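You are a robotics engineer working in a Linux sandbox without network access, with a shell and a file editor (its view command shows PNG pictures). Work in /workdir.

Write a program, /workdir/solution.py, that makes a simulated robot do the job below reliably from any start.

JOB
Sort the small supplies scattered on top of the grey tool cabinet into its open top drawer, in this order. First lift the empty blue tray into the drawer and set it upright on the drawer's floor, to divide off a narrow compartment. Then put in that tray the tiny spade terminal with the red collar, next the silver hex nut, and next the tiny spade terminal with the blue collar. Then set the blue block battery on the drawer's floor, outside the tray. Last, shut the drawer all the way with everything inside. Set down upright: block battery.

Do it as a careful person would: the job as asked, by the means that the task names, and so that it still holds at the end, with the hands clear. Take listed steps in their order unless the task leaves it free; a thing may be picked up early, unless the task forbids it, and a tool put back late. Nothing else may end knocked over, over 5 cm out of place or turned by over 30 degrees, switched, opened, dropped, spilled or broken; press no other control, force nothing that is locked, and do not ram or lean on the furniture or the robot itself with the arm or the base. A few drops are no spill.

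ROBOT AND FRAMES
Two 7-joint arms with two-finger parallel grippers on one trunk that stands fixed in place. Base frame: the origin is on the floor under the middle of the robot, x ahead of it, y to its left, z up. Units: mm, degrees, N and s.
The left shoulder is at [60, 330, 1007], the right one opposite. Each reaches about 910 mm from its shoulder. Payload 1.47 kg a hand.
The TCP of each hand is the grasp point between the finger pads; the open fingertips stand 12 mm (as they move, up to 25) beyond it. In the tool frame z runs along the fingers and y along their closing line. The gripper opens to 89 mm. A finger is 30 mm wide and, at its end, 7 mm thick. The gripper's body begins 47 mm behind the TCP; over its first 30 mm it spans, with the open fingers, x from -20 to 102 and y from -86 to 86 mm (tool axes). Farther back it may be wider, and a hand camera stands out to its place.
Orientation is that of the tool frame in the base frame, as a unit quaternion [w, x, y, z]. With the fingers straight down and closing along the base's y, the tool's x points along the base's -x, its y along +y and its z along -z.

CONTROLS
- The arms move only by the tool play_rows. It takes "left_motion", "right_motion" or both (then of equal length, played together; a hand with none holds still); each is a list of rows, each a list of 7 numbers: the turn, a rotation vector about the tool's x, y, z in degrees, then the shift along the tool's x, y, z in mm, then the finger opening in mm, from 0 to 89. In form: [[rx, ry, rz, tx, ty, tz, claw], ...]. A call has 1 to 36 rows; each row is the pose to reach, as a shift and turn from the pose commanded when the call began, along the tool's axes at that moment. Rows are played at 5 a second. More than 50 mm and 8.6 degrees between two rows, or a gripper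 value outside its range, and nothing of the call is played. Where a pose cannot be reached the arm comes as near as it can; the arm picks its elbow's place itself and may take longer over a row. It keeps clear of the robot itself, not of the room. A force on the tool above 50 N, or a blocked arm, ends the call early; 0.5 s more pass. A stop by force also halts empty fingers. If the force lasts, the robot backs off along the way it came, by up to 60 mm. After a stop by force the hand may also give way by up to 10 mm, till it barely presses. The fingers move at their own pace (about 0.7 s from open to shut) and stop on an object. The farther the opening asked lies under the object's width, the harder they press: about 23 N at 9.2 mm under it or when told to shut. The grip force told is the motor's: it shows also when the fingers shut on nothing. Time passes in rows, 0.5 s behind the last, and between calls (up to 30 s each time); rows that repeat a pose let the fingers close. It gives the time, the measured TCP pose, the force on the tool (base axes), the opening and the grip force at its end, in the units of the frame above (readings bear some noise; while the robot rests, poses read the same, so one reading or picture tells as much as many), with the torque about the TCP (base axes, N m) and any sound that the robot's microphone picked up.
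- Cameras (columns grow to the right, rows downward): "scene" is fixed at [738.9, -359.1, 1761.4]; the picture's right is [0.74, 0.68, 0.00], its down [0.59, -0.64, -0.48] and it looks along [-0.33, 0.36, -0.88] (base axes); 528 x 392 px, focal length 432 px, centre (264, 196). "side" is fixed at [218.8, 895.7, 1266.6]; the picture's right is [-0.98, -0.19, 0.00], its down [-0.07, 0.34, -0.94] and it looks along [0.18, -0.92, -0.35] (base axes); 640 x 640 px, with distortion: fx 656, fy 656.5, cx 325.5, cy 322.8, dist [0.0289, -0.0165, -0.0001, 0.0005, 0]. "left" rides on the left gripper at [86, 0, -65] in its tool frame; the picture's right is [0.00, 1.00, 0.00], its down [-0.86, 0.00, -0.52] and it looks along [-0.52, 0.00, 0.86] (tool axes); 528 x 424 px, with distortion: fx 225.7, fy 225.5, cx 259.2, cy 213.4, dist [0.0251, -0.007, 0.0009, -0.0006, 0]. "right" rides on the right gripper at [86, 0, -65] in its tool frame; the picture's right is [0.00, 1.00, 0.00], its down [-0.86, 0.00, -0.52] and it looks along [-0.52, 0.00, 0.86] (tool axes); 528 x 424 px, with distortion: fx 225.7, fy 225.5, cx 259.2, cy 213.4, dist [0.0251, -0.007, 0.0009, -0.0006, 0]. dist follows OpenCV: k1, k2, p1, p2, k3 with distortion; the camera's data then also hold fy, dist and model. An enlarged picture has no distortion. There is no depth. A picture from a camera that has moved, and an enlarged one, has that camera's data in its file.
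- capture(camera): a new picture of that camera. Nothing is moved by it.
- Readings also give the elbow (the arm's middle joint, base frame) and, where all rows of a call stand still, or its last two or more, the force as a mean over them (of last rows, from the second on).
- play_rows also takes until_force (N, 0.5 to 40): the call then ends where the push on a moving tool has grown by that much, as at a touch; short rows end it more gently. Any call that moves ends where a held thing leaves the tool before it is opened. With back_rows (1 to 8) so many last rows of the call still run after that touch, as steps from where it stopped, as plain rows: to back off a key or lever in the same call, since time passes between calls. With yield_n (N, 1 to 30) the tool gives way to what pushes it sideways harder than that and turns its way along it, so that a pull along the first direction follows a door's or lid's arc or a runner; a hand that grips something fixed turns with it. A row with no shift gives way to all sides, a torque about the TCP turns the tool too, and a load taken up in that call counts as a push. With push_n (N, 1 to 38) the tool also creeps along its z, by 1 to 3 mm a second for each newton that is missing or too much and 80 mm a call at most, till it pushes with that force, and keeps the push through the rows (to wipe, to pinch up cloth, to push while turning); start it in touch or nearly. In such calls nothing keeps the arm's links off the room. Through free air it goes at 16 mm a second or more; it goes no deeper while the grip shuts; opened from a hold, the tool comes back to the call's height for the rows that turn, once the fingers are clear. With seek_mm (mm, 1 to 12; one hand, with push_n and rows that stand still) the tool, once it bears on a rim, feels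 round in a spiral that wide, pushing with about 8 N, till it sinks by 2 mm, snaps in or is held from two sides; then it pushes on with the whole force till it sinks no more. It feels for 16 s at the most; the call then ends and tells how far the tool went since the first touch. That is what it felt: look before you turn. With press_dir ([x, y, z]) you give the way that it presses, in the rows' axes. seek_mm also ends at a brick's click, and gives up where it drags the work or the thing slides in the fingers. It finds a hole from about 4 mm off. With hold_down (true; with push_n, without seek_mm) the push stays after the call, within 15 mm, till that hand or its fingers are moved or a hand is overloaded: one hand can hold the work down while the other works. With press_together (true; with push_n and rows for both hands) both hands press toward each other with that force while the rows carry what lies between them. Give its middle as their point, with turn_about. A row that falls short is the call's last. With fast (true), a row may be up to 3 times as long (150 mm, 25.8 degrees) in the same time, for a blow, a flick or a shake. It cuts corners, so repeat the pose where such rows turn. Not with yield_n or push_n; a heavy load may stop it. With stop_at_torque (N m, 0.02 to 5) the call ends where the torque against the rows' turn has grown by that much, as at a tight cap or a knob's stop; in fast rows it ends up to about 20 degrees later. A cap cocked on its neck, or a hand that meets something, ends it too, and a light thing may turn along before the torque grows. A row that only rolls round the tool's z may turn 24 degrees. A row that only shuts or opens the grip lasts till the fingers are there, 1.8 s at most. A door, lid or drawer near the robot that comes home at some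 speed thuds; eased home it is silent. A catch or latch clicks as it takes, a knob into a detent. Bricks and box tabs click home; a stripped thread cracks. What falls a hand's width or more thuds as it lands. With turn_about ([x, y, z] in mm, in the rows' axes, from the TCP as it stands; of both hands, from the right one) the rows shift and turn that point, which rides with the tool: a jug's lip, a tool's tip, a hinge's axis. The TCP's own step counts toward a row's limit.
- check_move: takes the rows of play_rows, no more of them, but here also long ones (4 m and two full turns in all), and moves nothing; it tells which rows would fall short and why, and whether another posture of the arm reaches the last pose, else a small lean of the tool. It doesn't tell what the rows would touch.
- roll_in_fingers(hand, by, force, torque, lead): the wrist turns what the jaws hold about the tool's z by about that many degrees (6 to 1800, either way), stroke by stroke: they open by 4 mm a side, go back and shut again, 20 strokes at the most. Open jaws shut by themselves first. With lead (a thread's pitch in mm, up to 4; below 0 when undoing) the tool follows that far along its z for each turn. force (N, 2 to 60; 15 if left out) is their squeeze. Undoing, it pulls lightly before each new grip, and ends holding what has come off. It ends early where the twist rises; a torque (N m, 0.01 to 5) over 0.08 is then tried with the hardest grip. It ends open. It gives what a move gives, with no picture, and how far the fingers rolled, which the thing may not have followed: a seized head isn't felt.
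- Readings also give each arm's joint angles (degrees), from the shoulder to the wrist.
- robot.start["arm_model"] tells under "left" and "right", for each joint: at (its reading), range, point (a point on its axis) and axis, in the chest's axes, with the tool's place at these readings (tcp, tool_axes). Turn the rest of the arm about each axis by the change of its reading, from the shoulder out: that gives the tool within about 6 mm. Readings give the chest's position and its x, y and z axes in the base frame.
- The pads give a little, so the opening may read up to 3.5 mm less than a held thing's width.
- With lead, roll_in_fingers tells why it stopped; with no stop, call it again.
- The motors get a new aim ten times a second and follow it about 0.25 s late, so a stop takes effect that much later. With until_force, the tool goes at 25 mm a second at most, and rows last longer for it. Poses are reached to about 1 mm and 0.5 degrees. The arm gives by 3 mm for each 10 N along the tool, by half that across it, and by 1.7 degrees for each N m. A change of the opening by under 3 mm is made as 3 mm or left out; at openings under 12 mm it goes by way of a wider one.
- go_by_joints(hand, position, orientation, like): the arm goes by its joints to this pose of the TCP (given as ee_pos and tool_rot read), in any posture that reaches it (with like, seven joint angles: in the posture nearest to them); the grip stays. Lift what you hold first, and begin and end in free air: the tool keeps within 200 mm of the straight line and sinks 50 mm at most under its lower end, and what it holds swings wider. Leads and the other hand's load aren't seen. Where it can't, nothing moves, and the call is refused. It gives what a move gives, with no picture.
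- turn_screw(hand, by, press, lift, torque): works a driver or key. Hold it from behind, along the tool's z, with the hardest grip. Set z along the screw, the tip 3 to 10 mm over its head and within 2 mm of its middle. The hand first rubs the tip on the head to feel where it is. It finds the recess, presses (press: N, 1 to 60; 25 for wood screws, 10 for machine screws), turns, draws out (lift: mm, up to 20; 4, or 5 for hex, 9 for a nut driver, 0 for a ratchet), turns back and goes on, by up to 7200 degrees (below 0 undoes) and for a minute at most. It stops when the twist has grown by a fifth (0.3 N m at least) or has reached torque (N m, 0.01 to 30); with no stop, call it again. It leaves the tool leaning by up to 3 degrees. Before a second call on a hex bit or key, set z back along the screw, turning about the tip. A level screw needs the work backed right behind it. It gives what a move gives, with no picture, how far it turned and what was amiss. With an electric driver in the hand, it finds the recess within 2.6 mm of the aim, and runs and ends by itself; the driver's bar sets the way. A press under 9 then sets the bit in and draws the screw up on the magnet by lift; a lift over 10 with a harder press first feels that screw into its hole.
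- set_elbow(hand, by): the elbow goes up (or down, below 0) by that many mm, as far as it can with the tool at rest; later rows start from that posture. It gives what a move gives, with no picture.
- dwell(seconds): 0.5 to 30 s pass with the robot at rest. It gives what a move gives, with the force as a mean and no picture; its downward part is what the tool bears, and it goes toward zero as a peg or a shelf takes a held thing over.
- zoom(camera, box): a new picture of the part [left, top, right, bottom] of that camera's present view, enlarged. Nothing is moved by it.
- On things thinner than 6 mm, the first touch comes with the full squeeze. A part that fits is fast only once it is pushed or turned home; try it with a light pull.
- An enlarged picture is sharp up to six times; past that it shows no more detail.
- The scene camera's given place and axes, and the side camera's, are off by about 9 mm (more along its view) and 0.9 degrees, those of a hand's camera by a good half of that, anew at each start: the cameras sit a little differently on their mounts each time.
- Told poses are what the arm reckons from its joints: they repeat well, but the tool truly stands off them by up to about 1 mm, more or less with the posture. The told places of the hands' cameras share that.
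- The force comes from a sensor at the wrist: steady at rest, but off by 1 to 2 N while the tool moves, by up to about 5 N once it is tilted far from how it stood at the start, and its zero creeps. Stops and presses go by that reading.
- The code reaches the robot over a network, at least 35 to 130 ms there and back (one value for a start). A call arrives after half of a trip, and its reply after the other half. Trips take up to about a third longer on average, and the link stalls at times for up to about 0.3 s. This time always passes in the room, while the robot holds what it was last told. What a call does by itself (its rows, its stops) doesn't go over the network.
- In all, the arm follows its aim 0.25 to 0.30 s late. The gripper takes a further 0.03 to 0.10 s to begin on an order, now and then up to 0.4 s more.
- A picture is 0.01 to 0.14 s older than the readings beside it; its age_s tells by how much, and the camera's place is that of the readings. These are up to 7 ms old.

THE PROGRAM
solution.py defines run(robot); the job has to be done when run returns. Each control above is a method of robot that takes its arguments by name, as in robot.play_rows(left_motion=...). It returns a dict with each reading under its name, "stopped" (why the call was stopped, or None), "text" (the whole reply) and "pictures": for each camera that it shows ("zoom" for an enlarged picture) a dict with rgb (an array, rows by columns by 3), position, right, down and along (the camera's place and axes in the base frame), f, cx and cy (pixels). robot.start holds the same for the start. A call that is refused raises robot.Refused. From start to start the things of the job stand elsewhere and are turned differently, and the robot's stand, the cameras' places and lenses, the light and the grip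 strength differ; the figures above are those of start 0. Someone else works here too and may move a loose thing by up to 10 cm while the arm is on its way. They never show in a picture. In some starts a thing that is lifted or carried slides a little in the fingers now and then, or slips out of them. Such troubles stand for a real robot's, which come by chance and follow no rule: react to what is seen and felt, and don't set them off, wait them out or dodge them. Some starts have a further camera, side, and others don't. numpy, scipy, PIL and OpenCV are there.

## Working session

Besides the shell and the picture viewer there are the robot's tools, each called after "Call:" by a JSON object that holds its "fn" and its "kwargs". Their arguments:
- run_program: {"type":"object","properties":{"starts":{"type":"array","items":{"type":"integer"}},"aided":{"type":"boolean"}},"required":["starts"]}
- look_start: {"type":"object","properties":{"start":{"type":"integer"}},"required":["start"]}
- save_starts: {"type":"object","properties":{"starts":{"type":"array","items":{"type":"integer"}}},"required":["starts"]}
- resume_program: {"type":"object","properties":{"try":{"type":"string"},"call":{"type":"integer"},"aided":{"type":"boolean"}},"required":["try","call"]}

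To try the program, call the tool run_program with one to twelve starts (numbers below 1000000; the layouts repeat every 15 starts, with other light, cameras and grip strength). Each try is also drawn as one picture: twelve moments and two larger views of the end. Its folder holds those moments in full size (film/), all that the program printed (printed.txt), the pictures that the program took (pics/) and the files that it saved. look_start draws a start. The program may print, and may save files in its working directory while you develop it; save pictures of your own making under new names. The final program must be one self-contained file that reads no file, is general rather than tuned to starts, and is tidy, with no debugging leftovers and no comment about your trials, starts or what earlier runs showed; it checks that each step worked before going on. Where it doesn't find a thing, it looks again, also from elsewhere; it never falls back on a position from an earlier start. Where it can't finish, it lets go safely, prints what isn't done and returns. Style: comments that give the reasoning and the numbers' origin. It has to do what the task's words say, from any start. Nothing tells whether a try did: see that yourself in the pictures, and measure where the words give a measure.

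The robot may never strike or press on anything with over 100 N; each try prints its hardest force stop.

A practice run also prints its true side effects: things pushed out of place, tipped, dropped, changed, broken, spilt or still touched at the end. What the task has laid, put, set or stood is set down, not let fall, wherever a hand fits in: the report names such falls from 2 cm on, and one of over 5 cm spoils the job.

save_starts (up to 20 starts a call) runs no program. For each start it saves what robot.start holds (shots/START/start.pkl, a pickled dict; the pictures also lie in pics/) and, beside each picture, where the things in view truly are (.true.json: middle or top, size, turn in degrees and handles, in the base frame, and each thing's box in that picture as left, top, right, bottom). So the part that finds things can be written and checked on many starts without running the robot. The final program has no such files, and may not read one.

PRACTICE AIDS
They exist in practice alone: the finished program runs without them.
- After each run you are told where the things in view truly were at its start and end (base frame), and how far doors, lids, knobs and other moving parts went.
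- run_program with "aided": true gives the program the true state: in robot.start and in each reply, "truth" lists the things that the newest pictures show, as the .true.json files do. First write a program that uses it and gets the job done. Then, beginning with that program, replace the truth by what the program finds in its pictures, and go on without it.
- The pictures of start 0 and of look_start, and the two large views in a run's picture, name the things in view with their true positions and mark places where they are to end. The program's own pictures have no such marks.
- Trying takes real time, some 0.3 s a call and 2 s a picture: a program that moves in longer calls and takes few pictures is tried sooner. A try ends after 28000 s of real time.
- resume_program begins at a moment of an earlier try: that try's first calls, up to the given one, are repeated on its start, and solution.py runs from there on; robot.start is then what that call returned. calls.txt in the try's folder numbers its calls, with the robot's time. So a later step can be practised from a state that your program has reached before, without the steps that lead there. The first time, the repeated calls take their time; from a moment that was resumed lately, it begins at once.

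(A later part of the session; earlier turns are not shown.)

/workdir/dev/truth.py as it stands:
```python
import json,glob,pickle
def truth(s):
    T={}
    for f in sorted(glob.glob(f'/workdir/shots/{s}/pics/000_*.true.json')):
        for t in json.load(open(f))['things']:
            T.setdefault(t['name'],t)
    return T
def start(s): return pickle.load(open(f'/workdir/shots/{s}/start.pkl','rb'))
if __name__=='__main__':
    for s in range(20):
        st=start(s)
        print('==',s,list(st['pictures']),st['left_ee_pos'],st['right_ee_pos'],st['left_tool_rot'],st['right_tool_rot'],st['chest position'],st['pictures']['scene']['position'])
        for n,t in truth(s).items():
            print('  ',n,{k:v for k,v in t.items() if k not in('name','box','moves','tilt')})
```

```bash
cd /workdir && for s in 44 50; do echo == $s; grep -n "" runs/023_start$s/log.txt | sed -n '/plan_grasp.*red/,$p' | cut -c1-210 | head -48; done
```

```text
== 44
77:  > plan_grasp [red terminal right Thing(638.5,-51.5 z960 yaw104 s1.00 h5) view16] -> Grasp(Pose(638.5,-51.5,985.6 y104 p0 r0) o21 c0.8) 0.2s
78:54 t114.0 r 16  [638.9, -50.7, 1055.3] F [0.0, 0.1, -0.4] w 21.6 0.1 q3 3 q4 44 q7 -77 ey -231 
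79:55 t116.2 r 8 uf4.0 [638.2, -51.8, 1017.8] F [0.2, 0.1, -0.2] w 21.6 0.0 q3 3 q4 57 q7 -77 ey -238 
80:  view 18 (424, 528) f226 [ 618.   32. 1082.]
81:  view 19 (425, 528) f814 [ 618.   32. 1082.]
82:  > sight [red terminal right view18 Thing(638.5,-51.5 z960 yaw104 s1.00 h5) 8] -> Thing(639.9,-51.1 z960 yaw104 s1.00 h5) 0.0s
83:58 t118.4 r 6 uf4.0 [639.7, -51.4, 991.6] F [0.0, 0.1, -0.4] w 21.6 0.1 q3 3 q4 62 q7 -77 ey -240 
84:59 t120.7 r 9 uf2.5 [639.6, -50.9, 984.3] F [0.1, -0.1, 0.4] w 21.6 0.5 q3 3 q4 62 q7 -77 ey -240 TOUCH
85:60 t122.0 r 3  [639.6, -50.9, 984.3] F [0.2, 0.1, 1.7] w 21.6 0.3 q3 3 q4 63 q7 -77 ey -240 
86:61 t123.6 r 3  [639.4, -51.0, 984.1] F [-0.1, 0.0, 2.0] w 7.2 27.5 q3 3 q4 63 q7 -77 ey -240 
87:62 t125.9 r 8  [638.9, -51.9, 1016.6] F [0.1, 0.1, -0.5] w 7.2 27.9 q3 3 q4 56 q7 -77 ey -238 
88:     held [ 0.8  0.4 22.6] thought [-0.1 -1.4 23.1] yaw -76.0 tilt 3 [639.0, -51.0, 994.0]
89:  > pick_up [red terminal Thing(638.5,-51.5 z960 yaw104 s1.00 h5) view16] -> right 0.3s
90:63 t127.3 r 4  [637.4, -52.4, 1055.1] F [0.2, -0.1, -0.7] w 7.2 27.6 q3 3 q4 44 q7 -78 ey -233 
91:     held [ 0.2  0.8 22.1] thought [-0.1 -1.4 23.1] yaw -76.0 tilt 3 [638.0, -52.0, 1033.0]
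92:  > plan_setting [right] -> [Pose(292.1,-24.4,827.9 y-0 p0 r0) Thing(292.0,-23.0 z802 yaw-0 s0.00 h5)] 1.1s
93:64 t132.1 r 16  [291.5, -24.2, 1054.3] F [0.1, -0.5, -0.6] w 0.0 22.3 q3 12 q4 122 q7 49 ey -351 stopped in row 16 (right hand): the held thing left the tool; the commanded pose is now the measured one heard
94:     held [109.9 -25.9 251.6] thought [-0.1 -1.4 23.1] yaw 29.0 tilt 93 [402.0, 2.0, 803.0]
95:  ! set_down [right] Mishap('stopped in row 16 (right hand): the held thing left the tool; the commanded pose is now the measured one')
96:65 t135.2 r 12  [427.8, -290.9, 1297.6] F [0.2, 0.1, -0.4] w 88.8 0.1 q3 -15 q4 62 q7 1 ey -329 
97:66 t136.4 r 0  [427.6, -290.8, 1297.3] F [0.1, 0.2, -0.4] w 88.8 0.1 q3 -15 q4 62 q7 1 ey -328 
98:  > recover [] -> None 0.0s
99:67 t140.9 l 15  [287.5, 10.8, 1070.8] F [-0.1, 0.2, 0.2] w 88.8 0.0 q3 16 q4 146 q7 -14 ey 410 
100:  view 20 (424, 528) f226 [ 312.  -22. 1171.]
101:  view 21 (425, 528) f1091 [ 312.  -22. 1171.]
102:  > sight [red terminal left view20 Thing(291.4,-22.7 z799 yaw104 s1.00 h5) 15] -> None 0.0s
103:  view 22 (425, 528) f404 [ 312.  -22. 1171.]
104:  > sight [red terminal left view20 Thing(291.4,-22.7 z799 yaw104 s1.00 h5) 120] -> Thing(406.6,3.1 z802 yaw-144 s0.78 h5) 0.2s
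105:71 t142.7 l 3  [257.3, 36.9, 1069.4] F [-0.1, -0.1, 0.2] w 88.8 0.0 q3 15 q4 151 q7 -15 ey 439 
106:  view 23 (424, 528) f226 [ 280.    3. 1170.]
107:  view 24 (425, 528) f1092 [ 280.    3. 1170.]
108:  > sight [red terminal left view23 Thing(406.6,3.1 z802 yaw-144 s0.78 h5) 15] -> Thing(405.8,3.4 z802 yaw-143 s0.83 h5) 0.1s
109:  view 25 (425, 528) f292 [ 280.    3. 1170.]
110:  > sight [tray left view23 Thing(286.0,5.0 z799 yaw90 s0.76 h22) 110] -> Thing(286.9,4.9 z799 yaw90 s0.77 h22) 0.4s
111:  > follow_tray [left view23] -> False 0.4s
112:  > locate [red terminal] -> [Thing(405.8,3.4 z799 yaw-143 s0.83 h5) view23] 0.8s
113:  > is_stowed [red terminal Thing(405.8,3.4 z799 yaw-143 s0.83 h5)] -> False 0.0s
114:  > plan_grasp [red terminal left Thing(405.8,3.4 z799 yaw-143 s0.83 h5) view23] -> None 0.4s
115:  > plan_grasp [red terminal right Thing(405.8,3.4 z799 yaw-143 s0.83 h5) view23] -> None 0.3s
116:  ! pick_up [red terminal] GiveUp('no hand can get at the red terminal')
117:75 t147.9 l 15  [425.3, 393.2, 1298.0] F [-0.3, 0.2, -0.1] w 88.8 0.0 q3 -10 q4 61 q7 0 ey 339 
118:  > recover [] -> None 0.0s
119:END min elbow y -362.9 cab (array([411. ,  13.3]), np.float64(-0.0760245293111609), np.float64(-184.0)) [array([ -0.1,   0.7,  -0.2,  -1.3,   2.6, -10.6]), array([-0. , -0.5, -0.3, -0.6, -1. , -1.5])]
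== 50
78:  > plan_grasp [red terminal left Thing(500.8,148.2 z960 yaw80 s0.85 h5) view16] -> Grasp(Pose(500.8,148.2,985.6 y-100 p0 r0) o21 c0.8) 0.2s
79:54 t111.8 l 16  [501.1, 147.2, 1055.5] F [-0.4, 0.5, 0.3] w 20.8 0.1 q3 -0 q4 103 q7 -77 ey 310 
80:55 t114.1 l 8 uf4.0 [500.8, 148.4, 1017.8] F [-0.1, -0.2, 0.3] w 20.8 0.1 q3 -0 q4 109 q7 -77 ey 310 
81:  view 18 (424, 528) f226 [ 488.   63. 1082.]
82:  view 19 (425, 528) f822 [ 488.   63. 1082.]
83:  > sight [red terminal left view18 Thing(500.8,148.2 z960 yaw80 s0.85 h5) 8] -> Thing(500.7,148.5 z960 yaw80 s0.96 h5) 0.0s
84:58 t116.2 l 6 uf4.0 [501.1, 148.4, 991.8] F [-0.1, 0.3, -0.1] w 20.8 0.0 q3 -0 q4 112 q7 -77 ey 309 
85:59 t118.0 l 9 uf2.5 [501.1, 148.8, 985.6] F [-0.4, -0.1, 0.6] w 20.8 0.0 q3 -0 q4 113 q7 -77 ey 309 TOUCH
86:60 t119.3 l 3  [501.1, 148.8, 985.6] F [-0.5, 0.2, 2.5] w 20.8 0.3 q3 -0 q4 113 q7 -77 ey 309 
87:61 t120.7 l 3  [501.0, 148.8, 985.3] F [0.3, 0.0, 2.4] w 7.5 28.0 q3 -0 q4 113 q7 -77 ey 309 
88:62 t123.0 l 8  [500.9, 148.2, 1017.0] F [0.0, 0.2, 0.2] w 7.5 27.6 q3 -0 q4 109 q7 -77 ey 311 
89:     held [ 0.2 -0.1 23. ] thought [ 0.3 -0.2 23.1] yaw -100.0 tilt 3 [501.0, 148.0, 994.0]
90:  > pick_up [red terminal Thing(500.8,148.2 z960 yaw80 s0.85 h5) view16] -> left 0.3s
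91:63 t124.4 l 4  [501.1, 148.4, 1055.7] F [-0.5, 0.0, -0.2] w 7.5 27.8 q3 0 q4 103 q7 -77 ey 311 
92:     held [ 0.4  0.1 23.7] thought [ 0.3 -0.2 23.1] yaw -100.0 tilt 3 [501.0, 148.0, 1032.0]
93:  > plan_setting [left] -> [Pose(293.9,18.4,827.8 y0 p0 r0) Thing(294.2,18.5 z802 yaw0 s0.00 h5)] 1.0s
94:64 t129.1 l 15  [293.8, 18.0, 1055.1] F [0.0, -0.2, 0.1] w 7.5 27.9 q3 22 q4 120 q7 47 ey 335 
95:     held [-0.7  0.  23.1] thought [ 0.3 -0.2 23.1] yaw 0.0 tilt 3 [293.0, 18.0, 1032.0]
96:  view 20 (424, 528) f226 [ 381.   18. 1120.]
97:  view 21 (425, 528) f230 [ 381.   18. 1120.]
98:  > sight [tray left view20 Thing(286.3,50.6 z799 yaw90 s0.79 h22) 110] -> Thing(284.6,50.8 z799 yaw89 s0.32 h22) 0.4s
99:  > follow_tray [left view20] -> False 0.4s
100:67 t136.2 l 36 uf4.0 [293.5, 17.7, 907.6] F [0.1, -0.3, 0.0] w 0.0 23.0 q3 25 q4 139 q7 48 ey 317 stopped in row 31 (left hand): the held thing left the tool; the commanded pose is now the measured one hear
101:     held [-11.   71.2 105.9] thought [ 0.3 -0.2 23.1] yaw -102.0 tilt 169 [283.0, -54.0, 802.0]
102:  ! set_down [left] Mishap('stopped in row 31 (left hand): the held thing left the tool; the commanded pose is now the measured one')
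103:68 t138.6 l 9  [293.8, 17.8, 1055.1] F [-0.5, 0.1, -0.1] w 0.0 22.7 q3 22 q4 120 q7 47 ey 335 
104:69 t142.1 l 14  [424.3, 393.3, 1297.0] F [-0.4, 0.2, 0.3] w 88.8 0.1 q3 -13 q4 62 q7 1 ey 339 
105:70 t143.2 l 0  [424.6, 393.0, 1296.6] F [-0.2, 0.1, -0.2] w 88.8 0.1 q3 -13 q4 62 q7 1 ey 339 
106:  > recover [] -> None 0.0s
107:71 t146.7 l 14  [286.3, 49.1, 1070.7] F [0.1, 0.4, 0.9] w 88.8 0.1 q3 12 q4 150 q7 -12 ey 431 
108:  view 22 (424, 528) f226 [ 312.   18. 1171.]
109:  view 23 (425, 528) f1090 [ 312.   18. 1171.]
110:  > sight [red terminal left view22 Thing(293.8,17.8 z799 yaw80 s0.85 h5) 15] -> None 0.0s
111:  view 24 (425, 528) f382 [ 312.   18. 1171.]
112:  > sight [red terminal left view22 Thing(293.8,17.8 z799 yaw80 s0.85 h5) 120] -> Thing(284.7,-53.7 z802 yaw78 s0.84 h5) 0.2s
113:75 t148.8 l 4  [288.2, -20.3, 1070.1] F [-0.2, -0.1, 0.6] w 88.8 0.2 q3 16 q4 143 q7 -13 ey 399 
114:  view 25 (424, 528) f226 [ 311.  -55. 1170.]
115:  view 26 (425, 528) f1091 [ 311.  -55. 1170.]
116:  > sight [red terminal left view25 Thing(284.7,-53.7 z802 yaw78 s0.84 h5) 15] -> Thing(284.7,-53.8 z802 yaw78 s0.93 h5) 0.1s
117:  view 27 (425, 528) f280 [ 311.  -55. 1170.]
118:  > sight [tray left view25 Thing(284.6,50.8 z799 yaw89 s0.32 h22) 110] -> Thing(286.4,50.3 z799 yaw89 s0.21 h22) 0.4s
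119:  > follow_tray [left view25] -> False 0.4s
120:  > locate [red terminal] -> [Thing(284.7,-53.8 z799 yaw78 s0.93 h5) view25] 0.8s
121:  > is_stowed [red terminal Thing(284.7,-53.8 z799 yaw78 s0.93 h5)] -> False 0.0s
122:  > plan_grasp [red terminal left Thing(284.7,-53.8 z799 yaw78 s0.93 h5) view25] -> None 0.4s
123:  > plan_grasp [red terminal right Thing(284.7,-53.8 z799 yaw78 s0.93 h5) view25] -> None 0.3s
124:  ! pick_up [red terminal] GiveUp('no hand can get at the red terminal')
125:79 t154.1 l 16  [424.0, 395.7, 1295.1] F [-0.4, 0.1, -0.1] w 88.8 0.1 q3 -11 q4 63 q7 1 ey 339 
```

```bash
cd /workdir && sed -n '/plan_grasp.*blue/,$p' runs/023_start51/log.txt | cut -c1-210 | head -48
```

```text
  > plan_grasp [blue terminal left Thing(480.7,194.2 z960 yaw-65 s0.94 h5) view34] -> Grasp(Pose(480.7,194.2,985.6 y-65 p0 r0) o21 c0.5) 0.2s
110 t212.2 l 12  [480.8, 193.3, 1055.4] F [0.1, -0.2, 0.0] w 20.7 0.0 q3 -10 q4 110 q7 -46 ey 331 
111 t214.4 l 8 uf4.0 [480.7, 194.5, 1016.5] F [0.0, -0.1, 0.2] w 20.7 0.0 q3 -10 q4 116 q7 -46 ey 330 
  view 36 (424, 528) f226 [ 518.  117. 1082.]
  view 37 (425, 528) f751 [ 518.  117. 1082.]
  > sight [blue terminal left view36 Thing(480.7,194.2 z960 yaw-65 s0.94 h5) 8] -> Thing(480.3,195.6 z960 yaw-65 s0.93 h5) 0.0s
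114 t216.3 l 5 uf4.0 [480.2, 195.4, 992.9] F [0.1, 0.1, 0.1] w 20.7 0.1 q3 -10 q4 120 q7 -46 ey 329 
115 t218.4 l 9 uf2.5 [479.8, 195.5, 985.5] F [-0.1, 0.1, 0.6] w 20.7 0.0 q3 -10 q4 121 q7 -46 ey 329 TOUCH
116 t219.6 l 3  [479.9, 195.4, 985.4] F [0.1, 0.2, 2.4] w 20.7 0.5 q3 -10 q4 121 q7 -46 ey 329 
117 t221.2 l 3  [479.9, 195.3, 985.2] F [0.1, -0.1, 2.3] w 7.3 28.2 q3 -10 q4 121 q7 -46 ey 328 
118 t223.5 l 8  [480.4, 194.6, 1017.0] F [0.1, 0.2, 0.1] w 7.3 28.4 q3 -9 q4 116 q7 -46 ey 330 
     held [ 1.7  0.1 23. ] thought [ 1.4  0.2 23.1] yaw 115.0 tilt 3 [481.0, 193.0, 994.0]
  > pick_up [blue terminal Thing(480.7,194.2 z960 yaw-65 s0.94 h5) view34] -> left 0.3s
119 t224.9 l 4  [481.4, 194.4, 1055.3] F [0.1, 0.3, -0.1] w 7.3 27.7 q3 -9 q4 110 q7 -46 ey 331 
     held [ 1.5  0.  23.3] thought [ 1.4  0.2 23.1] yaw 115.0 tilt 3 [482.0, 193.0, 1032.0]
  > plan_setting [left] -> [Pose(291.9,80.0,827.9 y-0 p0 r0) Thing(293.3,79.8 z802 yaw-0 s0.00 h5)] 0.7s
120 t228.4 l 11  [291.6, 80.6, 1054.0] F [0.1, 0.0, 0.2] w 7.3 28.4 q3 14 q4 128 q7 40 ey 363 
     held [ 2.5 -0.4 24. ] thought [ 1.4  0.2 23.1] yaw 180.0 tilt 1 [294.0, 81.0, 1030.0]
  view 38 (424, 528) f226 [ 378.   81. 1119.]
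  view 39 (425, 528) f233 [ 378.   81. 1119.]
  > sight [tray left view38 Thing(283.2,47.8 z799 yaw90 s0.65 h22) 110] -> Thing(279.9,46.2 z799 yaw-88 s-0.59 h22) 0.4s
  > follow_tray [left view38] -> False 0.4s
123 t236.9 l 36 uf4.0 [292.6, 79.9, 875.3] F [0.0, 0.2, 0.3] w 7.3 27.8 q3 19 q4 151 q7 41 ey 336 
     held [ 2.4 -0.  24.3] thought [ 1.4  0.2 23.1] yaw 180.0 tilt 0 [295.0, 80.0, 851.0]
124 t238.6 l 5 uf4.0 [291.9, 79.9, 849.7] F [0.0, 0.3, 0.1] w 7.3 27.6 q3 19 q4 153 q7 41 ey 327 
     held [ 2.  -0.2 23.7] thought [ 1.4  0.2 23.1] yaw 180.0 tilt 1 [294.0, 80.0, 826.0]
125 t241.5 l 17 uf4.0 [292.1, 79.3, 831.1] F [0.0, 0.2, 0.6] w 3.1 25.4 q3 20 q4 154 q7 42 ey 319 TOUCH
     held [ 2.8  0.1 25.1] thought [ 1.4  0.2 23.1] yaw -171.0 tilt 21 [295.0, 79.0, 806.0]
126 t242.8 l 3  [292.0, 79.6, 832.4] F [0.0, 0.2, 0.1] w 3.1 25.4 q3 20 q4 154 q7 42 ey 319 
     held [ 2.9  0.4 25.4] thought [ 1.4  0.2 23.1] yaw -171.0 tilt 22 [295.0, 79.0, 807.0]
127 t244.2 l 3  [292.1, 79.5, 832.3] F [0.0, 0.2, 0.1] w 12.9 0.0 q3 20 q4 154 q7 43 ey 319 
128 t246.0 l 6  [291.6, 79.9, 867.9] F [0.0, 0.2, 0.1] w 12.9 0.0 q3 19 q4 151 q7 41 ey 333 
  > set_down [left] -> None 1.2s
129 t248.7 l 10  [293.0, 80.8, 1054.8] F [0.3, 0.1, 0.1] w 12.9 0.1 q3 15 q4 128 q7 40 ey 361 
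130 t251.7 l 12  [280.9, 107.5, 1070.1] F [0.2, 0.6, 0.3] w 88.8 0.0 q3 2 q4 156 q7 -2 ey 483 
  view 40 (424, 528) f226 [ 310.   80. 1170.]
  view 41 (425, 528) f1091 [ 310.   80. 1170.]
  > sight [blue terminal left view40 Thing(293.3,79.8 z802 yaw-0 s0.00 h5) 15] -> None 0.0s
  view 42 (425, 528) f386 [ 310.   80. 1170.]
  > sight [blue terminal left view40 Thing(293.3,79.8 z802 yaw-0 s0.00 h5) 120] -> None 0.2s
134 t253.8 l 4  [277.6, 164.6, 1069.9] F [0.4, 0.4, 0.7] w 88.8 0.1 q3 -0 q4 159 q7 1 ey 489 
  view 43 (424, 528) f226 [ 310.  140. 1170.]
  view 44 (425, 528) f1090 [ 310.  141. 1170.]
  > sight [blue terminal left view43 Thing(293.3,79.8 z802 yaw-0 s0.00 h5) 15] -> None 0.0s
  view 45 (425, 528) f389 [ 310.  141. 1170.]
  > sight [blue terminal left view43 Thing(293.3,79.8 z802 yaw-0 s0.00 h5) 120] -> None 0.2s
138 t255.6 l 3  [276.2, 195.5, 1069.6] F [0.4, 0.3, 0.5] w 88.8 0.0 q3 -1 q4 160 q7 2 ey 483 
  view 46 (424, 528) f226 [ 310.  175. 1170.]
```

```bash
cd /workdir && cat dev/pm.py | head -30; python3 dev/pm.py 2 640 023_51:38 023_51:40 023_51:43 023_51:46; grep -o "heard.*" runs/023_start44/log.txt runs/023_start50/log.txt | cut -c1-200; cat dev/x_drop2.py; cat dev/drops.py
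```

```text
# usage: pm.py cols size run:idx ...
import sys,pickle,cv2,numpy as np
cols=int(sys.argv[1]); size=int(sys.argv[2]); ims=[]
for a in sys.argv[3:]:
    r,i=a.split(':'); n,s=r.split('_'); d=pickle.load(open(f'/workdir/runs/{n}_start{s}/pics.pkl','rb'))
    im=cv2.imdecode(d['pics'][int(i)][0]['rgb'],1)[...,::-1].copy()
    im=cv2.resize(im,(size,int(size*424/528))); cv2.putText(im,a,(4,16),0,0.55,(0,255,255),1); ims.append(im)
while len(ims)%cols: ims.append(np.zeros_like(ims[0]))
cv2.imwrite('/workdir/dev/v.png',np.vstack([np.hstack(ims[k:k+cols]) for k in range(0,len(ims),cols)]))
runs/023_start44/log.txt:heard: thud
runs/023_start50/log.txt:heard: thud

# repeated drops of the small parts at random rows of the carry; goes on after giving up on one
_LEFT={k:__N__ for k in SMALL_PARTS}; _IN=[False]; _play0=Arm._play; _sd0=Job.set_down; _RNG=[None]
def _sd(s,arm):
    _IN[0]=True
    try: return _sd0(s,arm)
    finally: _IN[0]=False
Job.set_down=_sd
def _play(s,poses,**o):
    j=_JOB[0]
    if _IN[0] and j.hold and _LEFT.get(j.hold.kind) and poses[0].position[2]>870 and len(poses)>4:
        if _RNG[0] is None: _RNG[0]=np.random.default_rng(int(abs(poses[0].position.sum())*1000)+__SEED__)
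        k=_RNG[0].geometric(1/30.)
        if k<=len(poses) and poses[k-1].position[2]>860:
            _LEFT[j.hold.kind]-=1
            _play0(s,poses[:k],**o); _log('DROP',j.hold.kind,s.pose.position)
            s.opening=s.width+8; _play0(s,[s.pose]*3); s.opening=0.0; _play0(s,[s.pose]*3); return 'forced slip'
    return _play0(s,poses,**o)
Arm._play=_play
def _run(robot):
    job=Job(robot); job.persist("first look",job.get_bearings,3)
    for kind in ORDER[:4]:
        try: job.persist(kind,lambda _: job.stow(kind),14); _log('RESULT',kind,'ok')
        except GiveUp as e: print('GAVE UP',e); _log('RESULT',kind,'FAILED',e); job.stand_down()
        job.park()
import sys,re
n=ok=0
for r in sys.argv[1:]:
    out=[];pend=False
    for l in open(r+'/log.txt'):
        if l.startswith('DROP'):
            a=re.findall(r'-?\d+\.?\d*',l); out.append('\n   %s@%.0f,%.0f,%.0f'%(l.split()[1],*map(float,a[:3]))); pend=True; n+=1
        elif pend and '> locate' in l:
            m=re.search(r'Thing\((.*?) yaw.*? (s\S+)',l); out.append(' ->%s %s'%(m[1],m[2]))
        elif l.startswith('MISHAP') and 'forced' not in l: out.append(' [%s]'%l[7:].strip()[:45])
        elif l.startswith('RESULT'):
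            if pend or 'FAILED' in l: out.append(' '+l[7:].strip())
            pend=False
    print(r[-7:],''.join(out))
print(n,'drops')
```

View /workdir/dev/v.png

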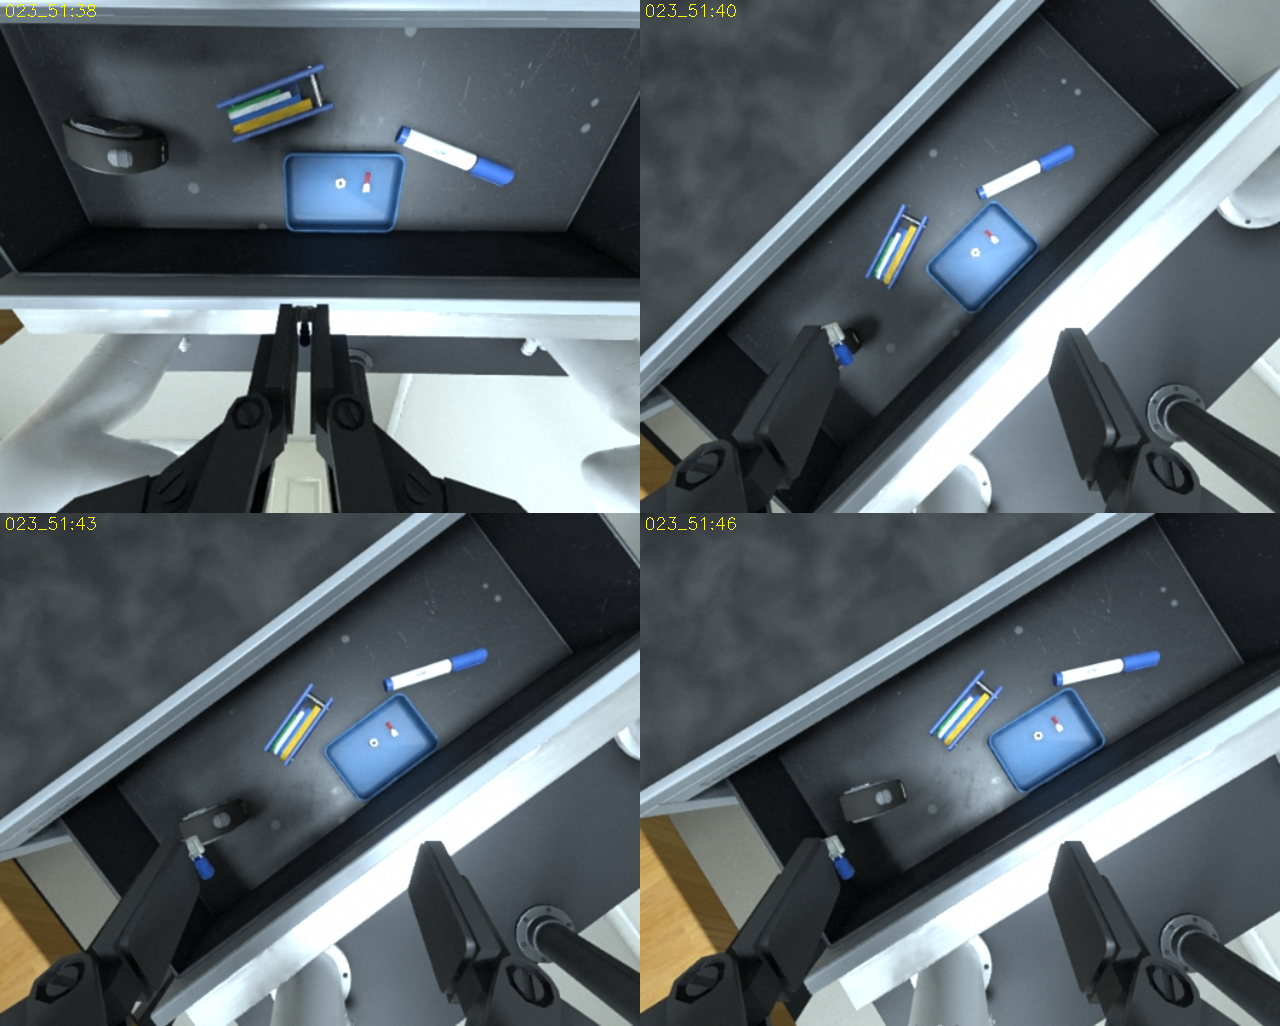

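```bash
cd /workdir && python3 dev/drops.py runs/020* runs/021* | cut -c1-150; tail -3 runs/022_start50/calls.txt; cat dev/lib.py | head -40; sed -n 1,139p src/p3_find.py
```

```text
start16 
   nut@318,50,1055 ->247.7,26.8 z802 s1.62 nut ok
   blue@474,21,1056 ->518.7,68.5 z960 s0.97 ->291.4,79.5 z802 s0.81 blue terminal ok
start17 
   red@301,20,1054 ->277.6,19.5 z802 s0.92 red terminal ok
   nut@427,28,1054 nut FAILED the nut wasn't found [blue terminal stopped in row 7 (right hand): ]
start18 
   blue@350,4,1054 ->458.6,33.8 z960 s0.65 [blue terminal it is no longer where it was se] ->458.9,34.1 z960 s0.64 [blue terminal the hand met somethi
start19 
start20 
start21 
start22  [tray stopped in row 6 (right hand): the held ]
   nut@474,95,1055 ->494.4,110.5 z960 s2.20 ->290.9,6.9 z802 s1.56 nut ok
start24 
   red@448,327,1054 ->451.9,382.1 z960 s0.99 [red terminal it isn't in the fingers] ->451.6,382.3 z960 s0.99 ->288.5,20.7 z802 s0.97 red terminal ok
start25 
start26 
start16 
   red@293,17,995 ->308.1,18.6 z802 s0.96 red terminal ok
   nut@419,3,1056 ->540.2,43.6 z960 s2.30
   nut@292,52,1044 ->291.7,50.1 z802 s0.93 nut ok
   blue@294,80,1016 ->245.2,178.1 z799 s0.98 blue terminal FAILED no hand can get at the blue terminal
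start17  [tray it is no longer where it was seen]
   red@484,126,1055 ->486.1,191.8 z960 s0.87
   red@292,15,1055 ->286.3,46.8 z802 s0.62 red terminal ok
   nut@296,16,1049 ->296.8,17.0 z802 s1.28 nut ok
   blue@364,30,1054 ->407.3,50.2 z799 s0.89 blue terminal FAILED no hand can get at the blue terminal
start18 
   red@293,14,1030 ->308.8,-56.9 z799 s0.94 red terminal FAILED no hand can get at the red terminal
   nut@292,37,910 ->315.4,-5.5 z802 s1.69 nut ok
   blue@319,69,1054 ->275.9,56.3 z802 s0.82 blue terminal ok
start19  [tray it is no longer where it was seen]
   red@294,-21,994 red terminal FAILED the red terminal wasn't found
   nut@404,-1,1055 ->402.8,1.1 z799 s1.77 nut FAILED no hand can get at the nut
   blue@293,43,986 ->303.8,43.8 z802 s0.85 blue terminal ok
start20 
   red@293,81,865 ->290.7,38.3 z802 s0.87 red terminal ok
   nut@297,69,1023 ->288.1,68.8 z802 s1.16 nut ok
start21 
   red@558,106,1055 ->536.9,91.9 z960 s0.98
   red@512,90,1054 ->507.1,82.5 z960 s0.94
   red@293,79,995 ->260.7,95.9 z802 s0.95 red terminal ok
   blue@292,15,1046 blue terminal FAILED the blue terminal wasn't found
start22  [tray stopped in row 8 (right hand): the held ]
   red@466,114,1054 ->496.5,140.2 z960 s0.92
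   red@293,-28,1054 ->263.5,-16.1 z802 s0.97 red terminal ok
   nut@484,93,1055 ->518.5,76.2 z960 s2.20
   nut@294,-12,924 ->293.1,-12.1 z802 s1.79 nut ok
   blue@659,-256,1055 ->769.1,-321.6 z960 s0.97 [blue terminal it is no longer where it was se] ->769.1,-321.8 z960 s0.97 [blue terminal it isn't in t
start24 
   red@291,17,1012 ->251.6,45.4 z802 s0.95 red terminal ok
   nut@290,48,865 ->301.5,29.7 z802 s1.42 nut ok
   blue@476,-23,1054 ->434.6,-19.7 z960 s1.01
   blue@293,76,1016 ->313.7,8.2 z802 s0.57 blue terminal ok
start25  [tray it is no longer where it was seen]
   red@291,18,945 ->267.4,73.3 z802 s0.73 red terminal ok
   nut@288,38,1040 ->289.9,38.2 z802 s1.54 nut ok
   blue@434,-53,1054 ->429.8,-45.7 z960 s1.00
   blue@297,87,994 blue terminal FAILED the blue terminal wasn't found
start26 
   red@490,146,1055 ->515.6,64.4 z960 s0.98
   red@293,21,995 ->316.5,45.0 z802 s0.98 red terminal ok
   nut@291,52,1041 ->288.2,51.4 z802 s1.35 nut ok
   blue@434,107,1055 ->515.8,64.0 z960 s0.98
   blue@407,71,1055 ->345.4,83.6 z799 s0.99 blue terminal FAILED no hand can get at the blue terminal
45 drops
195 338.5 s zoom
196 338.7 s zoom
197 343.2 s play_rows
import sys,glob,pickle,time
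sys.path.insert(0,'/workdir/dev')
from truth import truth
exec(''.join(open(f).read() for f in sorted(glob.glob('/workdir/src/p*.py'))))
def load(run,names,mount):
    out=[]
    for n in names:
        d=pickle.load(open(f'{run}/{n}.pkl','rb')); h='right' if n[0]=='R' else 'left'
        out.append(View(d['pic'],mount,d['st'][h+'_grip_width']))
    return out
def run_views(run):
    d=pickle.load(open(run+'/pics.pkl','rb')); out=[]
    for p,c,o in d['pics']:
        p=dict(p); p['rgb']=cv2.imdecode(p['rgb'],1); out.append(View(p,Camera(**c),o))
    cab=None
    if d['cab']: cab=Cabinet(d['cab']['origin'],d['cab']['yaw']); cab.panel=d['cab']['panel']
    return out,cab,d['clutter']


# ---------------------------------------------------------------------------
# The cabinet
# ---------------------------------------------------------------------------
class Cabinet:
    """Its frame: origin in the middle of the top's front edge, u into it, v to the left."""

    def __init__(self, origin, yaw):
        self.origin, self.yaw = np.array(origin, float), yaw
        self.panel = 0.0    # u of the inner face of the drawer's front panel

    def world(self, u, v, z=None):
        xy = self.origin + np.stack(np.broadcast_arrays(u, v), -1) @ turn("z", self.yaw)[:2, :2].T
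        return xy if z is None else np.concatenate([xy, np.full_like(xy[..., :1], z)], -1)

    def local(self, xy):
        uv = (np.asarray(xy, float)[..., :2] - self.origin) @ turn("z", self.yaw)[:2, :2]
        return uv[..., 0], uv[..., 1]

    def on_mat(self, xy, margin=0.0):
        u, v = self.local(xy)
        inset = RIM_WIDTH + margin
        return (u > inset) & (u < CABINET_DEPTH - inset) & (np.abs(v) < CABINET_WIDTH / 2 - inset)

    def in_drawer(self, xy, margin=0.0, beyond=0.0):
        """Over the drawer's floor, as far as it is open (and `beyond` that, under the top)."""
        u, v = self.local(xy)
        return ((u > self.panel + LINER + margin) & (u < beyond - margin)
                & (np.abs(v) < DRAWER_WIDTH / 2 - margin))

    def floor_in_sight(self, view, xy, margin=0.0):
        """The same, as far as the front rail lets that view reach."""
        u, height = self.local(view.place)[0], view.place[2]
        limits = [-u * (z - FLOOR) / (height - z) for z in (PANEL_TOP, RIM_TOP) if z < height]
        return self.in_drawer(xy, margin, min([self.panel + DRAWER_DEPTH, *limits]))


def edge_profile(views, cabinet, z, u, v, axis):
    """How much lighter it gets toward rising u (axis 0) or v (axis 1), on average
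    along the other direction.  Steps are capped, so only a long edge counts."""
    points = cabinet.world(*np.meshgrid(u, v, indexing="ij"), z)
    total, count = 0.0, 0.0
    for view in views:
        light, seen = view.sample(np.log(view.rgb.mean(2, dtype=np.float32) + 8), points)
        step = np.roll(light, -2, axis) - np.roll(light, 2, axis)
        seen = np.roll(seen, -2, axis) & np.roll(seen, 2, axis)
        total = total + (np.tanh(step) * seen).sum(1 - axis)
        count = count + seen.sum(1 - axis)
    profile = total / np.maximum(count, 30)
    profile[:2] = profile[-2:] = 0
    return profile


def find_cabinet(views):
    """The pale rim frames the dark mat: find the place and turn of that frame."""
    inner_width, inner_depth = (int(size - 2 * RIM_WIDTH) for size in (CABINET_WIDTH, CABINET_DEPTH))
    middle = np.mean([view.place[:2] for view in views], axis=0)
    half_height = (TOP + RIM_TOP) / 2
    u, v = np.arange(-380.0, 460.0), np.arange(-520.0, 520.0)
    found = []
    for yaw in np.arange(-8.0, 8.1, 1.0):
        frame = Cabinet(middle, yaw)
        along = edge_profile(views, frame, half_height, u, np.arange(-220.0, 220.0, 8), 0)
        across = edge_profile(views, frame, half_height, np.arange(-140.0, 200.0, 8), v, 1)
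        front = along[inner_depth:] - along[:-inner_depth]
        right = across[inner_width:] - across[:-inner_width]
        found.append((front.max() + right.max(), yaw,
                      frame.world(u[front.argmax()] - RIM_WIDTH, v[right.argmax()] + inner_width / 2)))
    strength, yaw, origin = max(found, key=lambda item: item[0])
    return Cabinet(origin, yaw) if strength > 0.6 else None


def refine_front(views, cabinet):
    """From over the drawer the rim's upper inner edge stands sharp against the mat."""
    u, places = np.arange(-4.0, 22.0, 0.5), []
    for side in (-1, 1):
        profile = -edge_profile(views, cabinet, RIM_TOP, u, side * np.arange(60.0, 280.0, 4), 0)
        peak = profile > 0.6 * profile.max()
        places.append(np.average(u[peak], weights=profile[peak]) - RIM_WIDTH)
    cabinet.origin = cabinet.world(np.mean(places), 0.0)
    cabinet.yaw += np.degrees(np.arctan2(places[0] - places[1], 340.0))


def find_panel(views, cabinet):
    """u of the drawer panel's inner face.  Going inward, the bright pull begins
    and, a known way on, the pale panel gives way to the black inside."""
    u, v = np.arange(-420.0, 30.0), np.arange(-200.0, 200.0, 4)
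    pull = edge_profile(views, cabinet, PANEL_TOP - 2.5, u, v, 0)
    inside = -edge_profile(views, cabinet, PANEL_TOP, u, v, 0)
    span = int(HANDLE_OUT + PANEL_THICK)
    both = pull[:-span] + inside[span:]
    return u[both.argmax()] + span if both.max() > 0.5 else None


def looks_shut(view, cabinet):
    """Whether the bright pull begins where it does when the panel is flush with the front."""
    u = np.arange(-70.0, -10.0)
    pull = edge_profile([view], cabinet, PANEL_TOP - 2.5, u, np.arange(-200.0, 200.0, 4), 0)
    return pull.max() > 0.15 and abs(u[pull.argmax()] + HANDLE_OUT) < 6


def sharp_things(view, grid, z, region, slope):
    """In plan, what stands out from a plain grey ground by a sharp edge or by colour."""
    rgb, seen = view.plan(grid, z)
    seen = morph(seen & region, cv2.MORPH_ERODE, 3 / grid.cell)
    if not seen.any():
        return seen, seen
    rgb = blur(rgb, 1.0 / grid.cell)
    light = np.log(rgb.mean(2) + 12)
    edge = np.hypot(cv2.Sobel(light, cv2.CV_32F, 1, 0), cv2.Sobel(light, cv2.CV_32F, 0, 1)) / 8
    colour = np.ptp(rgb, axis=2) / (rgb.mean(2) + 25)
    return seen & ((edge > slope * grid.cell) | (colour > 0.3)), seen


def drawer_clutter(views, cabinet, grid):
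    """The cells of the grid that things in the drawer cover."""
    floor = Grid(*np.ravel([(c.min(), c.max()) for c in np.moveaxis(grid.xy, -1, 0)]), 1.0)
    shadows = []
    for view in views:
        marks, seen = sharp_things(view, floor, FLOOR, cabinet.floor_in_sight(view, floor.xy, 3), 0.06)
        filled = np.zeros(floor.shape, np.uint8)
        for rows, cols in blobs(morph(marks, cv2.MORPH_CLOSE, 4)):
            if max(np.ptp(rows), np.ptp(cols)) > 22:    # smaller marks are stains
                cv2.fillConvexPoly(filled, cv2.convexHull(np.column_stack([cols, rows])), 1)
        shadows.append((view, filled, seen.astype(np.uint8)))
    covered = np.zeros(grid.shape, bool)
    for height in (8.0, 28.0):
        # A place is taken if it lies inside an outline in every view that sees it.
        votes, voters = 0, 0
        for view, filled, seen in shadows:
            eye = view.place
            behind = eye[:2] + (grid.xy - eye[:2]) * (eye[2] - FLOOR) / (eye[2] - FLOOR - height)
            rows, cols = np.moveaxis((behind - floor.origin).astype(np.float32), -1, 0).copy()
            sees = cv2.remap(seen, cols, rows, cv2.INTER_NEAREST)
            voters = voters + sees
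            votes = votes + sees * cv2.remap(filled, cols, rows, cv2.INTER_NEAREST)
        covered |= (votes == voters) & (votes > 0)
    return covered
```

```bash
cd /workdir && cat dev/t_plan.py | head -40; ls shots | head -30; nproc; sed -n 1,222p src/p4_things.py
```

```text
exec(open('/workdir/dev/lib.py').read())
rows=[]
for s in (4,8,11):
    run=f'/workdir/runs/005_start{s}'
    m=np.zeros(6); V=load(run,['L1','L2','L3'],m); calibrate(V)
    D=load(run,['D1','D2','D3'],m)
    g=Grid(200,440,-310,380,1.33)
    ims=[]
    for v in D:
        im,seen=v.plan(g,FLOOR); im=im*(0.3+0.7*seen[...,None]); ims.append(255*(im/255)**0.7)
    rows.append(np.hstack(ims))
ims=[]
for s in (1,11,14):
    run=f'/workdir/runs/005_start{s}'
    m=np.zeros(6); V=load(run,['L1','L2','L3'],m); calibrate(V)
    v=V[0]; im=255*(v.rgb/255)**0.6; e=cv2.Canny(v.unhidden()*255,50,100)>0; im[e]=(255,0,0); ims.append(im[:,:520])
rows.append(np.hstack(ims))
cv2.imwrite('/workdir/dev/v.png',np.vstack(rows)[:,:,::-1].astype(np.uint8))
0
1
10
11
12
13
14
15
16
17
18
19
2
3
4
5
6
7
8
9
2


# ---------------------------------------------------------------------------
# The things
# ---------------------------------------------------------------------------
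@dataclass
class Thing:
    xy: np.ndarray
    z: float            # the surface it rests on
    yaw: float          # of its long side; toward a terminal's blade or a lying battery's snaps
    size: np.ndarray    # length, width and height as it lies
    score: float = 0.0  # of a sighting: higher is surer

    @property
    def middle(self):
        return np.array([*self.xy, self.z + self.size[2] / 2])

    @property
    def toppled(self):
        return self.size[0] == BATTERY[2]

    @property
    def axes(self):
        """Its own axes, whose z is up when it stands as it should."""
        if not self.toppled:
            return turn("z", self.yaw)
        return turn("z", self.yaw) @ turn("y", 90) @ turn("z", 90 if self.size[1] > self.size[2] else 0)

    def covers(self, xy, margin=0.0):
        """Which of these points lie under it, grown by the margin."""
        local = (xy - self.xy) @ turn("z", self.yaw)[:2, :2]
        return (np.abs(local) < self.size[:2] / 2 + margin).all(-1)

    def sole(self):
        """Points all over its underside, but for the corners, which are round."""
        half = self.size[:2] / 2
        spread = np.reshape(np.meshgrid(*(np.linspace(-h, h, 2 + int(h / 2)) for h in half)), (2, -1)).T
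        spread = spread[np.abs(spread).sum(1) < half.sum() - half.min() / 7]
        return np.column_stack([self.xy + spread @ turn("z", self.yaw)[:2, :2].T, np.full(len(spread), self.z + 1)])


DIRECTIONS = np.array([heading(angle)[:2] for angle in np.arange(0, 360, 7.5)])
BATTERY_LYING = (BATTERY[[2, 0, 1]], BATTERY[[2, 1, 0]])


def redness(rgb):
    other = rgb[..., 1:].max(-1)
    return (rgb[..., 0] - other) / (rgb[..., 0] + other + 20)


def blueness(rgb):
    return (rgb[..., 2] - rgb[..., 0]) / (rgb[..., 2] + rgb[..., 0] + 20)


def lightness(level):
    """Steps in this count alike in shade and in glare, where the camera squeezes them together."""
    return np.log((level + 10) / (290 - np.minimum(level, 260)))


def ground_level(image, grid, width=30.0):
    """The plain ground under things much smaller than that width."""
    step = max(1, int(round(1 / grid.cell)))
    coarse = np.clip(image[::step, ::step], 0, 255).astype(np.uint8)
    level = cv2.medianBlur(coarse, int(width / (step * grid.cell)) | 1)
    return cv2.resize(level, image.shape[1::-1]).astype(np.float32)


def fit_box(eye, outline, cut, z, size, radius):
    """Fit a round-cornered box that stands at height z to its outline in plan.  Both are
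    compared by how far they reach in each direction; points marked `cut` lie at the
    edge of sight and don't count."""
    reach = outline @ DIRECTIONS.T
    usable = reach.max(0) > np.max(reach[cut], axis=0, initial=-np.inf) + 0.5
    if usable.mean() < 0.5:
        return None
    directions, reach = DIRECTIONS[usable], reach.max(0)[usable]
    gain = (eye[2] - z) / (eye[2] - z - size[2])    # the top is nearer to the eye
    eye_reach = directions @ eye[:2]

    def misses(pose):
        sides = np.abs(directions @ turn("z", pose[2])[:2, :2]) @ (size[:2] / 2 - radius)
        foot = directions @ pose[:2] + sides + radius
        return np.maximum(foot, eye_reach + gain * (foot - eye_reach)) + pose[3] - reach

    # The fourth unknown is the millimetre or so that blur adds to or takes from the outline.
    best = min((least_squares(misses, [*outline.mean(0), yaw, 0.0], loss="cauchy", f_scale=1.0,
                              bounds=([-np.inf] * 3 + [-1.5], [np.inf] * 3 + [1.5]))
                for yaw in (0, 45, 90, 135)), key=lambda fit: fit.cost)
    misfit = np.percentile(np.abs(best.fun), 75)
    return Thing(best.x[:2], z, wrap(best.x[2], 180), size, usable.mean() - misfit)


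def find_boxes(kind, view, grid, z):
    """The tray or the battery: blue patches of the right area that a box of its size fits."""
    rgb, seen = view.plan(grid, z)
    colour = blueness(blur(rgb, 0.5 / grid.cell))
    inner = morph(np.pad(seen, 1), cv2.MORPH_ERODE, 2 / grid.cell)[1:-1, 1:-1]
    if kind == "tray":
        shapes, radius, areas, worst = [TRAY], 11.0, (4000, 25000), 2.5
    else:
        shapes, radius, areas, worst = [BATTERY, *BATTERY_LYING], 2.5, (220, 3500), 2.0
    found = []
    # A wall nearby mirrors some of the blue, and glare can wash most of it out of a level face.
    for threshold in (0.24, 0.16, 0.08):
        blue = morph((colour > threshold) & seen, cv2.MORPH_CLOSE, 1 / grid.cell)
        if kind == "tray":      # part it from slimmer blue things that touch its outline
            blue = cv2.fillPoly(blue.astype(np.uint8), outlines(blue), 1) > 0
            blue &= morph(blue | ~seen, cv2.MORPH_OPEN, 9 / grid.cell)
        for contour in outlines(blue):
            if not areas[0] < cv2.contourArea(contour) * grid.cell ** 2 < areas[1]:
                continue
            cols, rows = contour[:, 0].T
            fits = [fit_box(view.place, grid.world(rows, cols), ~inner[rows, cols], z, size, radius)
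                    for size in shapes]
            fit = max(filter(None, fits), key=lambda thing: thing.score, default=None)
            if fit and fit.score > 1 - worst:
                found.append(toward_snaps(fit, view) if fit.toppled else fit)
    return found


def overlap(view, thing):
    """How well the picture's blue matches that box, from 0 to 1.  It works with little of it in sight."""
    def shape(margin):
        half = thing.size / 2 + margin
        mask = np.zeros(view.rgb.shape[:2], np.uint8)
        outline = view.pixel(thing.middle + corners(-half, half) @ turn("z", thing.yaw).T)
        return cv2.fillConvexPoly(mask, cv2.convexHull(outline.astype(np.int32)), 1) & view.unhidden() > 0

    blue = (blueness(view.rgb * view.camera.gains) > 0.1) & shape(np.array([8, 8, 0]))
    return (blue & shape(0)).sum() / max((blue | shape(0)).sum(), 1)


def toward_snaps(battery, view):
    """The lying battery, its yaw toward the end where the snaps stand out by 3 mm.  They are pale
    or dark with what they mirror, but their edges always break up the plain ground there."""
    light = lightness(blur(view.rgb[..., 0].astype(np.float32), 0.7))
    half = battery.size[1] / 2 - 1.5
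    along, across = np.meshgrid([23.7, 24.3, 24.9], np.arange(-half, half, 1.0), indexing="ij")

    def roughness(end):
        # The upper snap's axis lies about 7 mm under the top face.
        line = np.dstack([along, across, np.full_like(along, battery.size[2] / 2 - 7)])
        steps = np.diff(view.sample(light, end.middle + line @ turn("z", end.yaw).T)[0])
        return np.abs(steps - steps.mean(1, keepdims=True)).mean()

    return max(battery, replace(battery, yaw=battery.yaw + 180), key=roughness)


def find_terminals(kind, view, grid, z):
    """A coloured collar, about 11 x 5 mm, with the pale blade on one end of it."""
    rgb, seen = view.plan(grid, z + 2.5)
    rgb = blur(rgb, 0.3 / grid.cell)
    ground = ground_level(rgb, grid)
    if kind == "red terminal":
        colour = redness(rgb)
    else:
        colour = blueness(rgb) - np.maximum(blueness(ground) - 0.05, 0)
    pale = lightness(rgb.min(2)) - lightness(ground.min(2))
    inner = morph(seen, cv2.MORPH_ERODE, 2 / grid.cell)
    found = []
    for rows, cols in blobs(morph((colour > 0.13) & seen, cv2.MORPH_CLOSE, 1 / grid.cell)):
        points = grid.world(rows, cols)
        collar = points.mean(0)
        if not (12 < len(rows) * grid.cell ** 2 < 150 and np.ptp(points, axis=0).max() < 20
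                and inner[rows, cols].all()):
            continue
        # The blade's middle lies 11 mm from the collar's, on the collar's long axis.
        axis = np.linalg.svd(points - collar, full_matrices=False)[2][0]
        offsets = grid.xy - collar
        blades = []
        for way in (axis, -axis):
            near = seen & (np.linalg.norm(offsets - 11 * way, axis=2) < 7)
            weights = np.clip((pale[near] - 0.35) / 0.7, 0, 1)
            blades.append((weights.sum() * grid.cell ** 2, weights @ offsets[near] + 1e-3 * way))
        metal, way = max(blades, key=lambda blade: blade[0])
        way = way / np.linalg.norm(way) if metal > 8 else axis * np.sign(way @ axis)
        found.append(Thing(collar + 5.5 * way, z, np.degrees(np.arctan2(way[1], way[0])), TERMINAL,
                           np.percentile(colour[rows, cols], 80) + min(metal / 40, 1) / 2))
    return found


def find_nuts(view, grid, z):
    """A pale ring (10 mm across the flats, 5 mm bore) with plain ground all round it."""
    rgb, seen = view.plan(grid, z + 5)
    light = lightness(blur(rgb[..., 0], 0.3 / grid.cell))   # red: blue ground is dark in it

    def circle(image, radius, every):
        """The image at that distance from each cell, for each direction."""
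        return np.array([cv2.warpAffine(image, np.array([[1, 0, way[1]], [0, 1, way[0]]]), grid.shape[::-1],
                                        flags=cv2.INTER_LINEAR | cv2.WARP_INVERSE_MAP,
                                        borderMode=cv2.BORDER_REPLICATE)
                         for way in DIRECTIONS[::every] * radius / grid.cell])

    ring, outside = circle(light, 3.9, 4), circle(light, 9.0, 4)
    # A low quantile over the directions: a blade or a letter is pale only on some sides.
    stands_out = np.sort(ring - outside, axis=0)[2]
    hollow = np.sort(ring, axis=0)[2:].mean(0) - blur(light, 0.6 / grid.cell)
    # A nut's face is evenly pale, unlike a round button with a paler letter on it.
    uneven = cv2.dilate(light, disc(6 / grid.cell)) - np.sort(ring, axis=0)[2]
    score = np.minimum(stands_out - 0.6 * uneven, 3 * hollow + 0.05)
    score *= morph(seen, cv2.MORPH_ERODE, 8 / grid.cell)
    # The battery's snaps are rings too, but on blue that the ground further out lacks.
    blue = blueness(rgb)
    score[blur(blue, 5 / grid.cell) - ground_level(100 + 100 * blue, grid, 60) / 100 + 1 > 0.08] = 0
    found = []
    peaks = (score > 0.12) & (score == cv2.dilate(score, disc(6 / grid.cell)))
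    for row, col in zip(*np.nonzero(peaks)):
        # The score has a flat top, so its middle is taken.
        near = (np.linalg.norm(grid.xy - grid.xy[row, col], axis=2) < 2.5) & (score > 0.5 * score[row, col])
        found.append(Thing(grid.xy[near].mean(0), z, 0.0, NUT, float(score[row, col])))
    return found


def find(kind, view, grid, z, region):
    """Every likely sighting of that thing on the surface at z, where region(xy) holds."""
    if kind in ("tray", "battery"):
        found = find_boxes(kind, view, grid, z)
    elif kind == "nut":
        found = find_nuts(view, grid, z)
    else:
        found = find_terminals(kind, view, grid, z)
    return sorted((thing for thing in found if region(thing.xy)), key=lambda thing: -thing.score)
```

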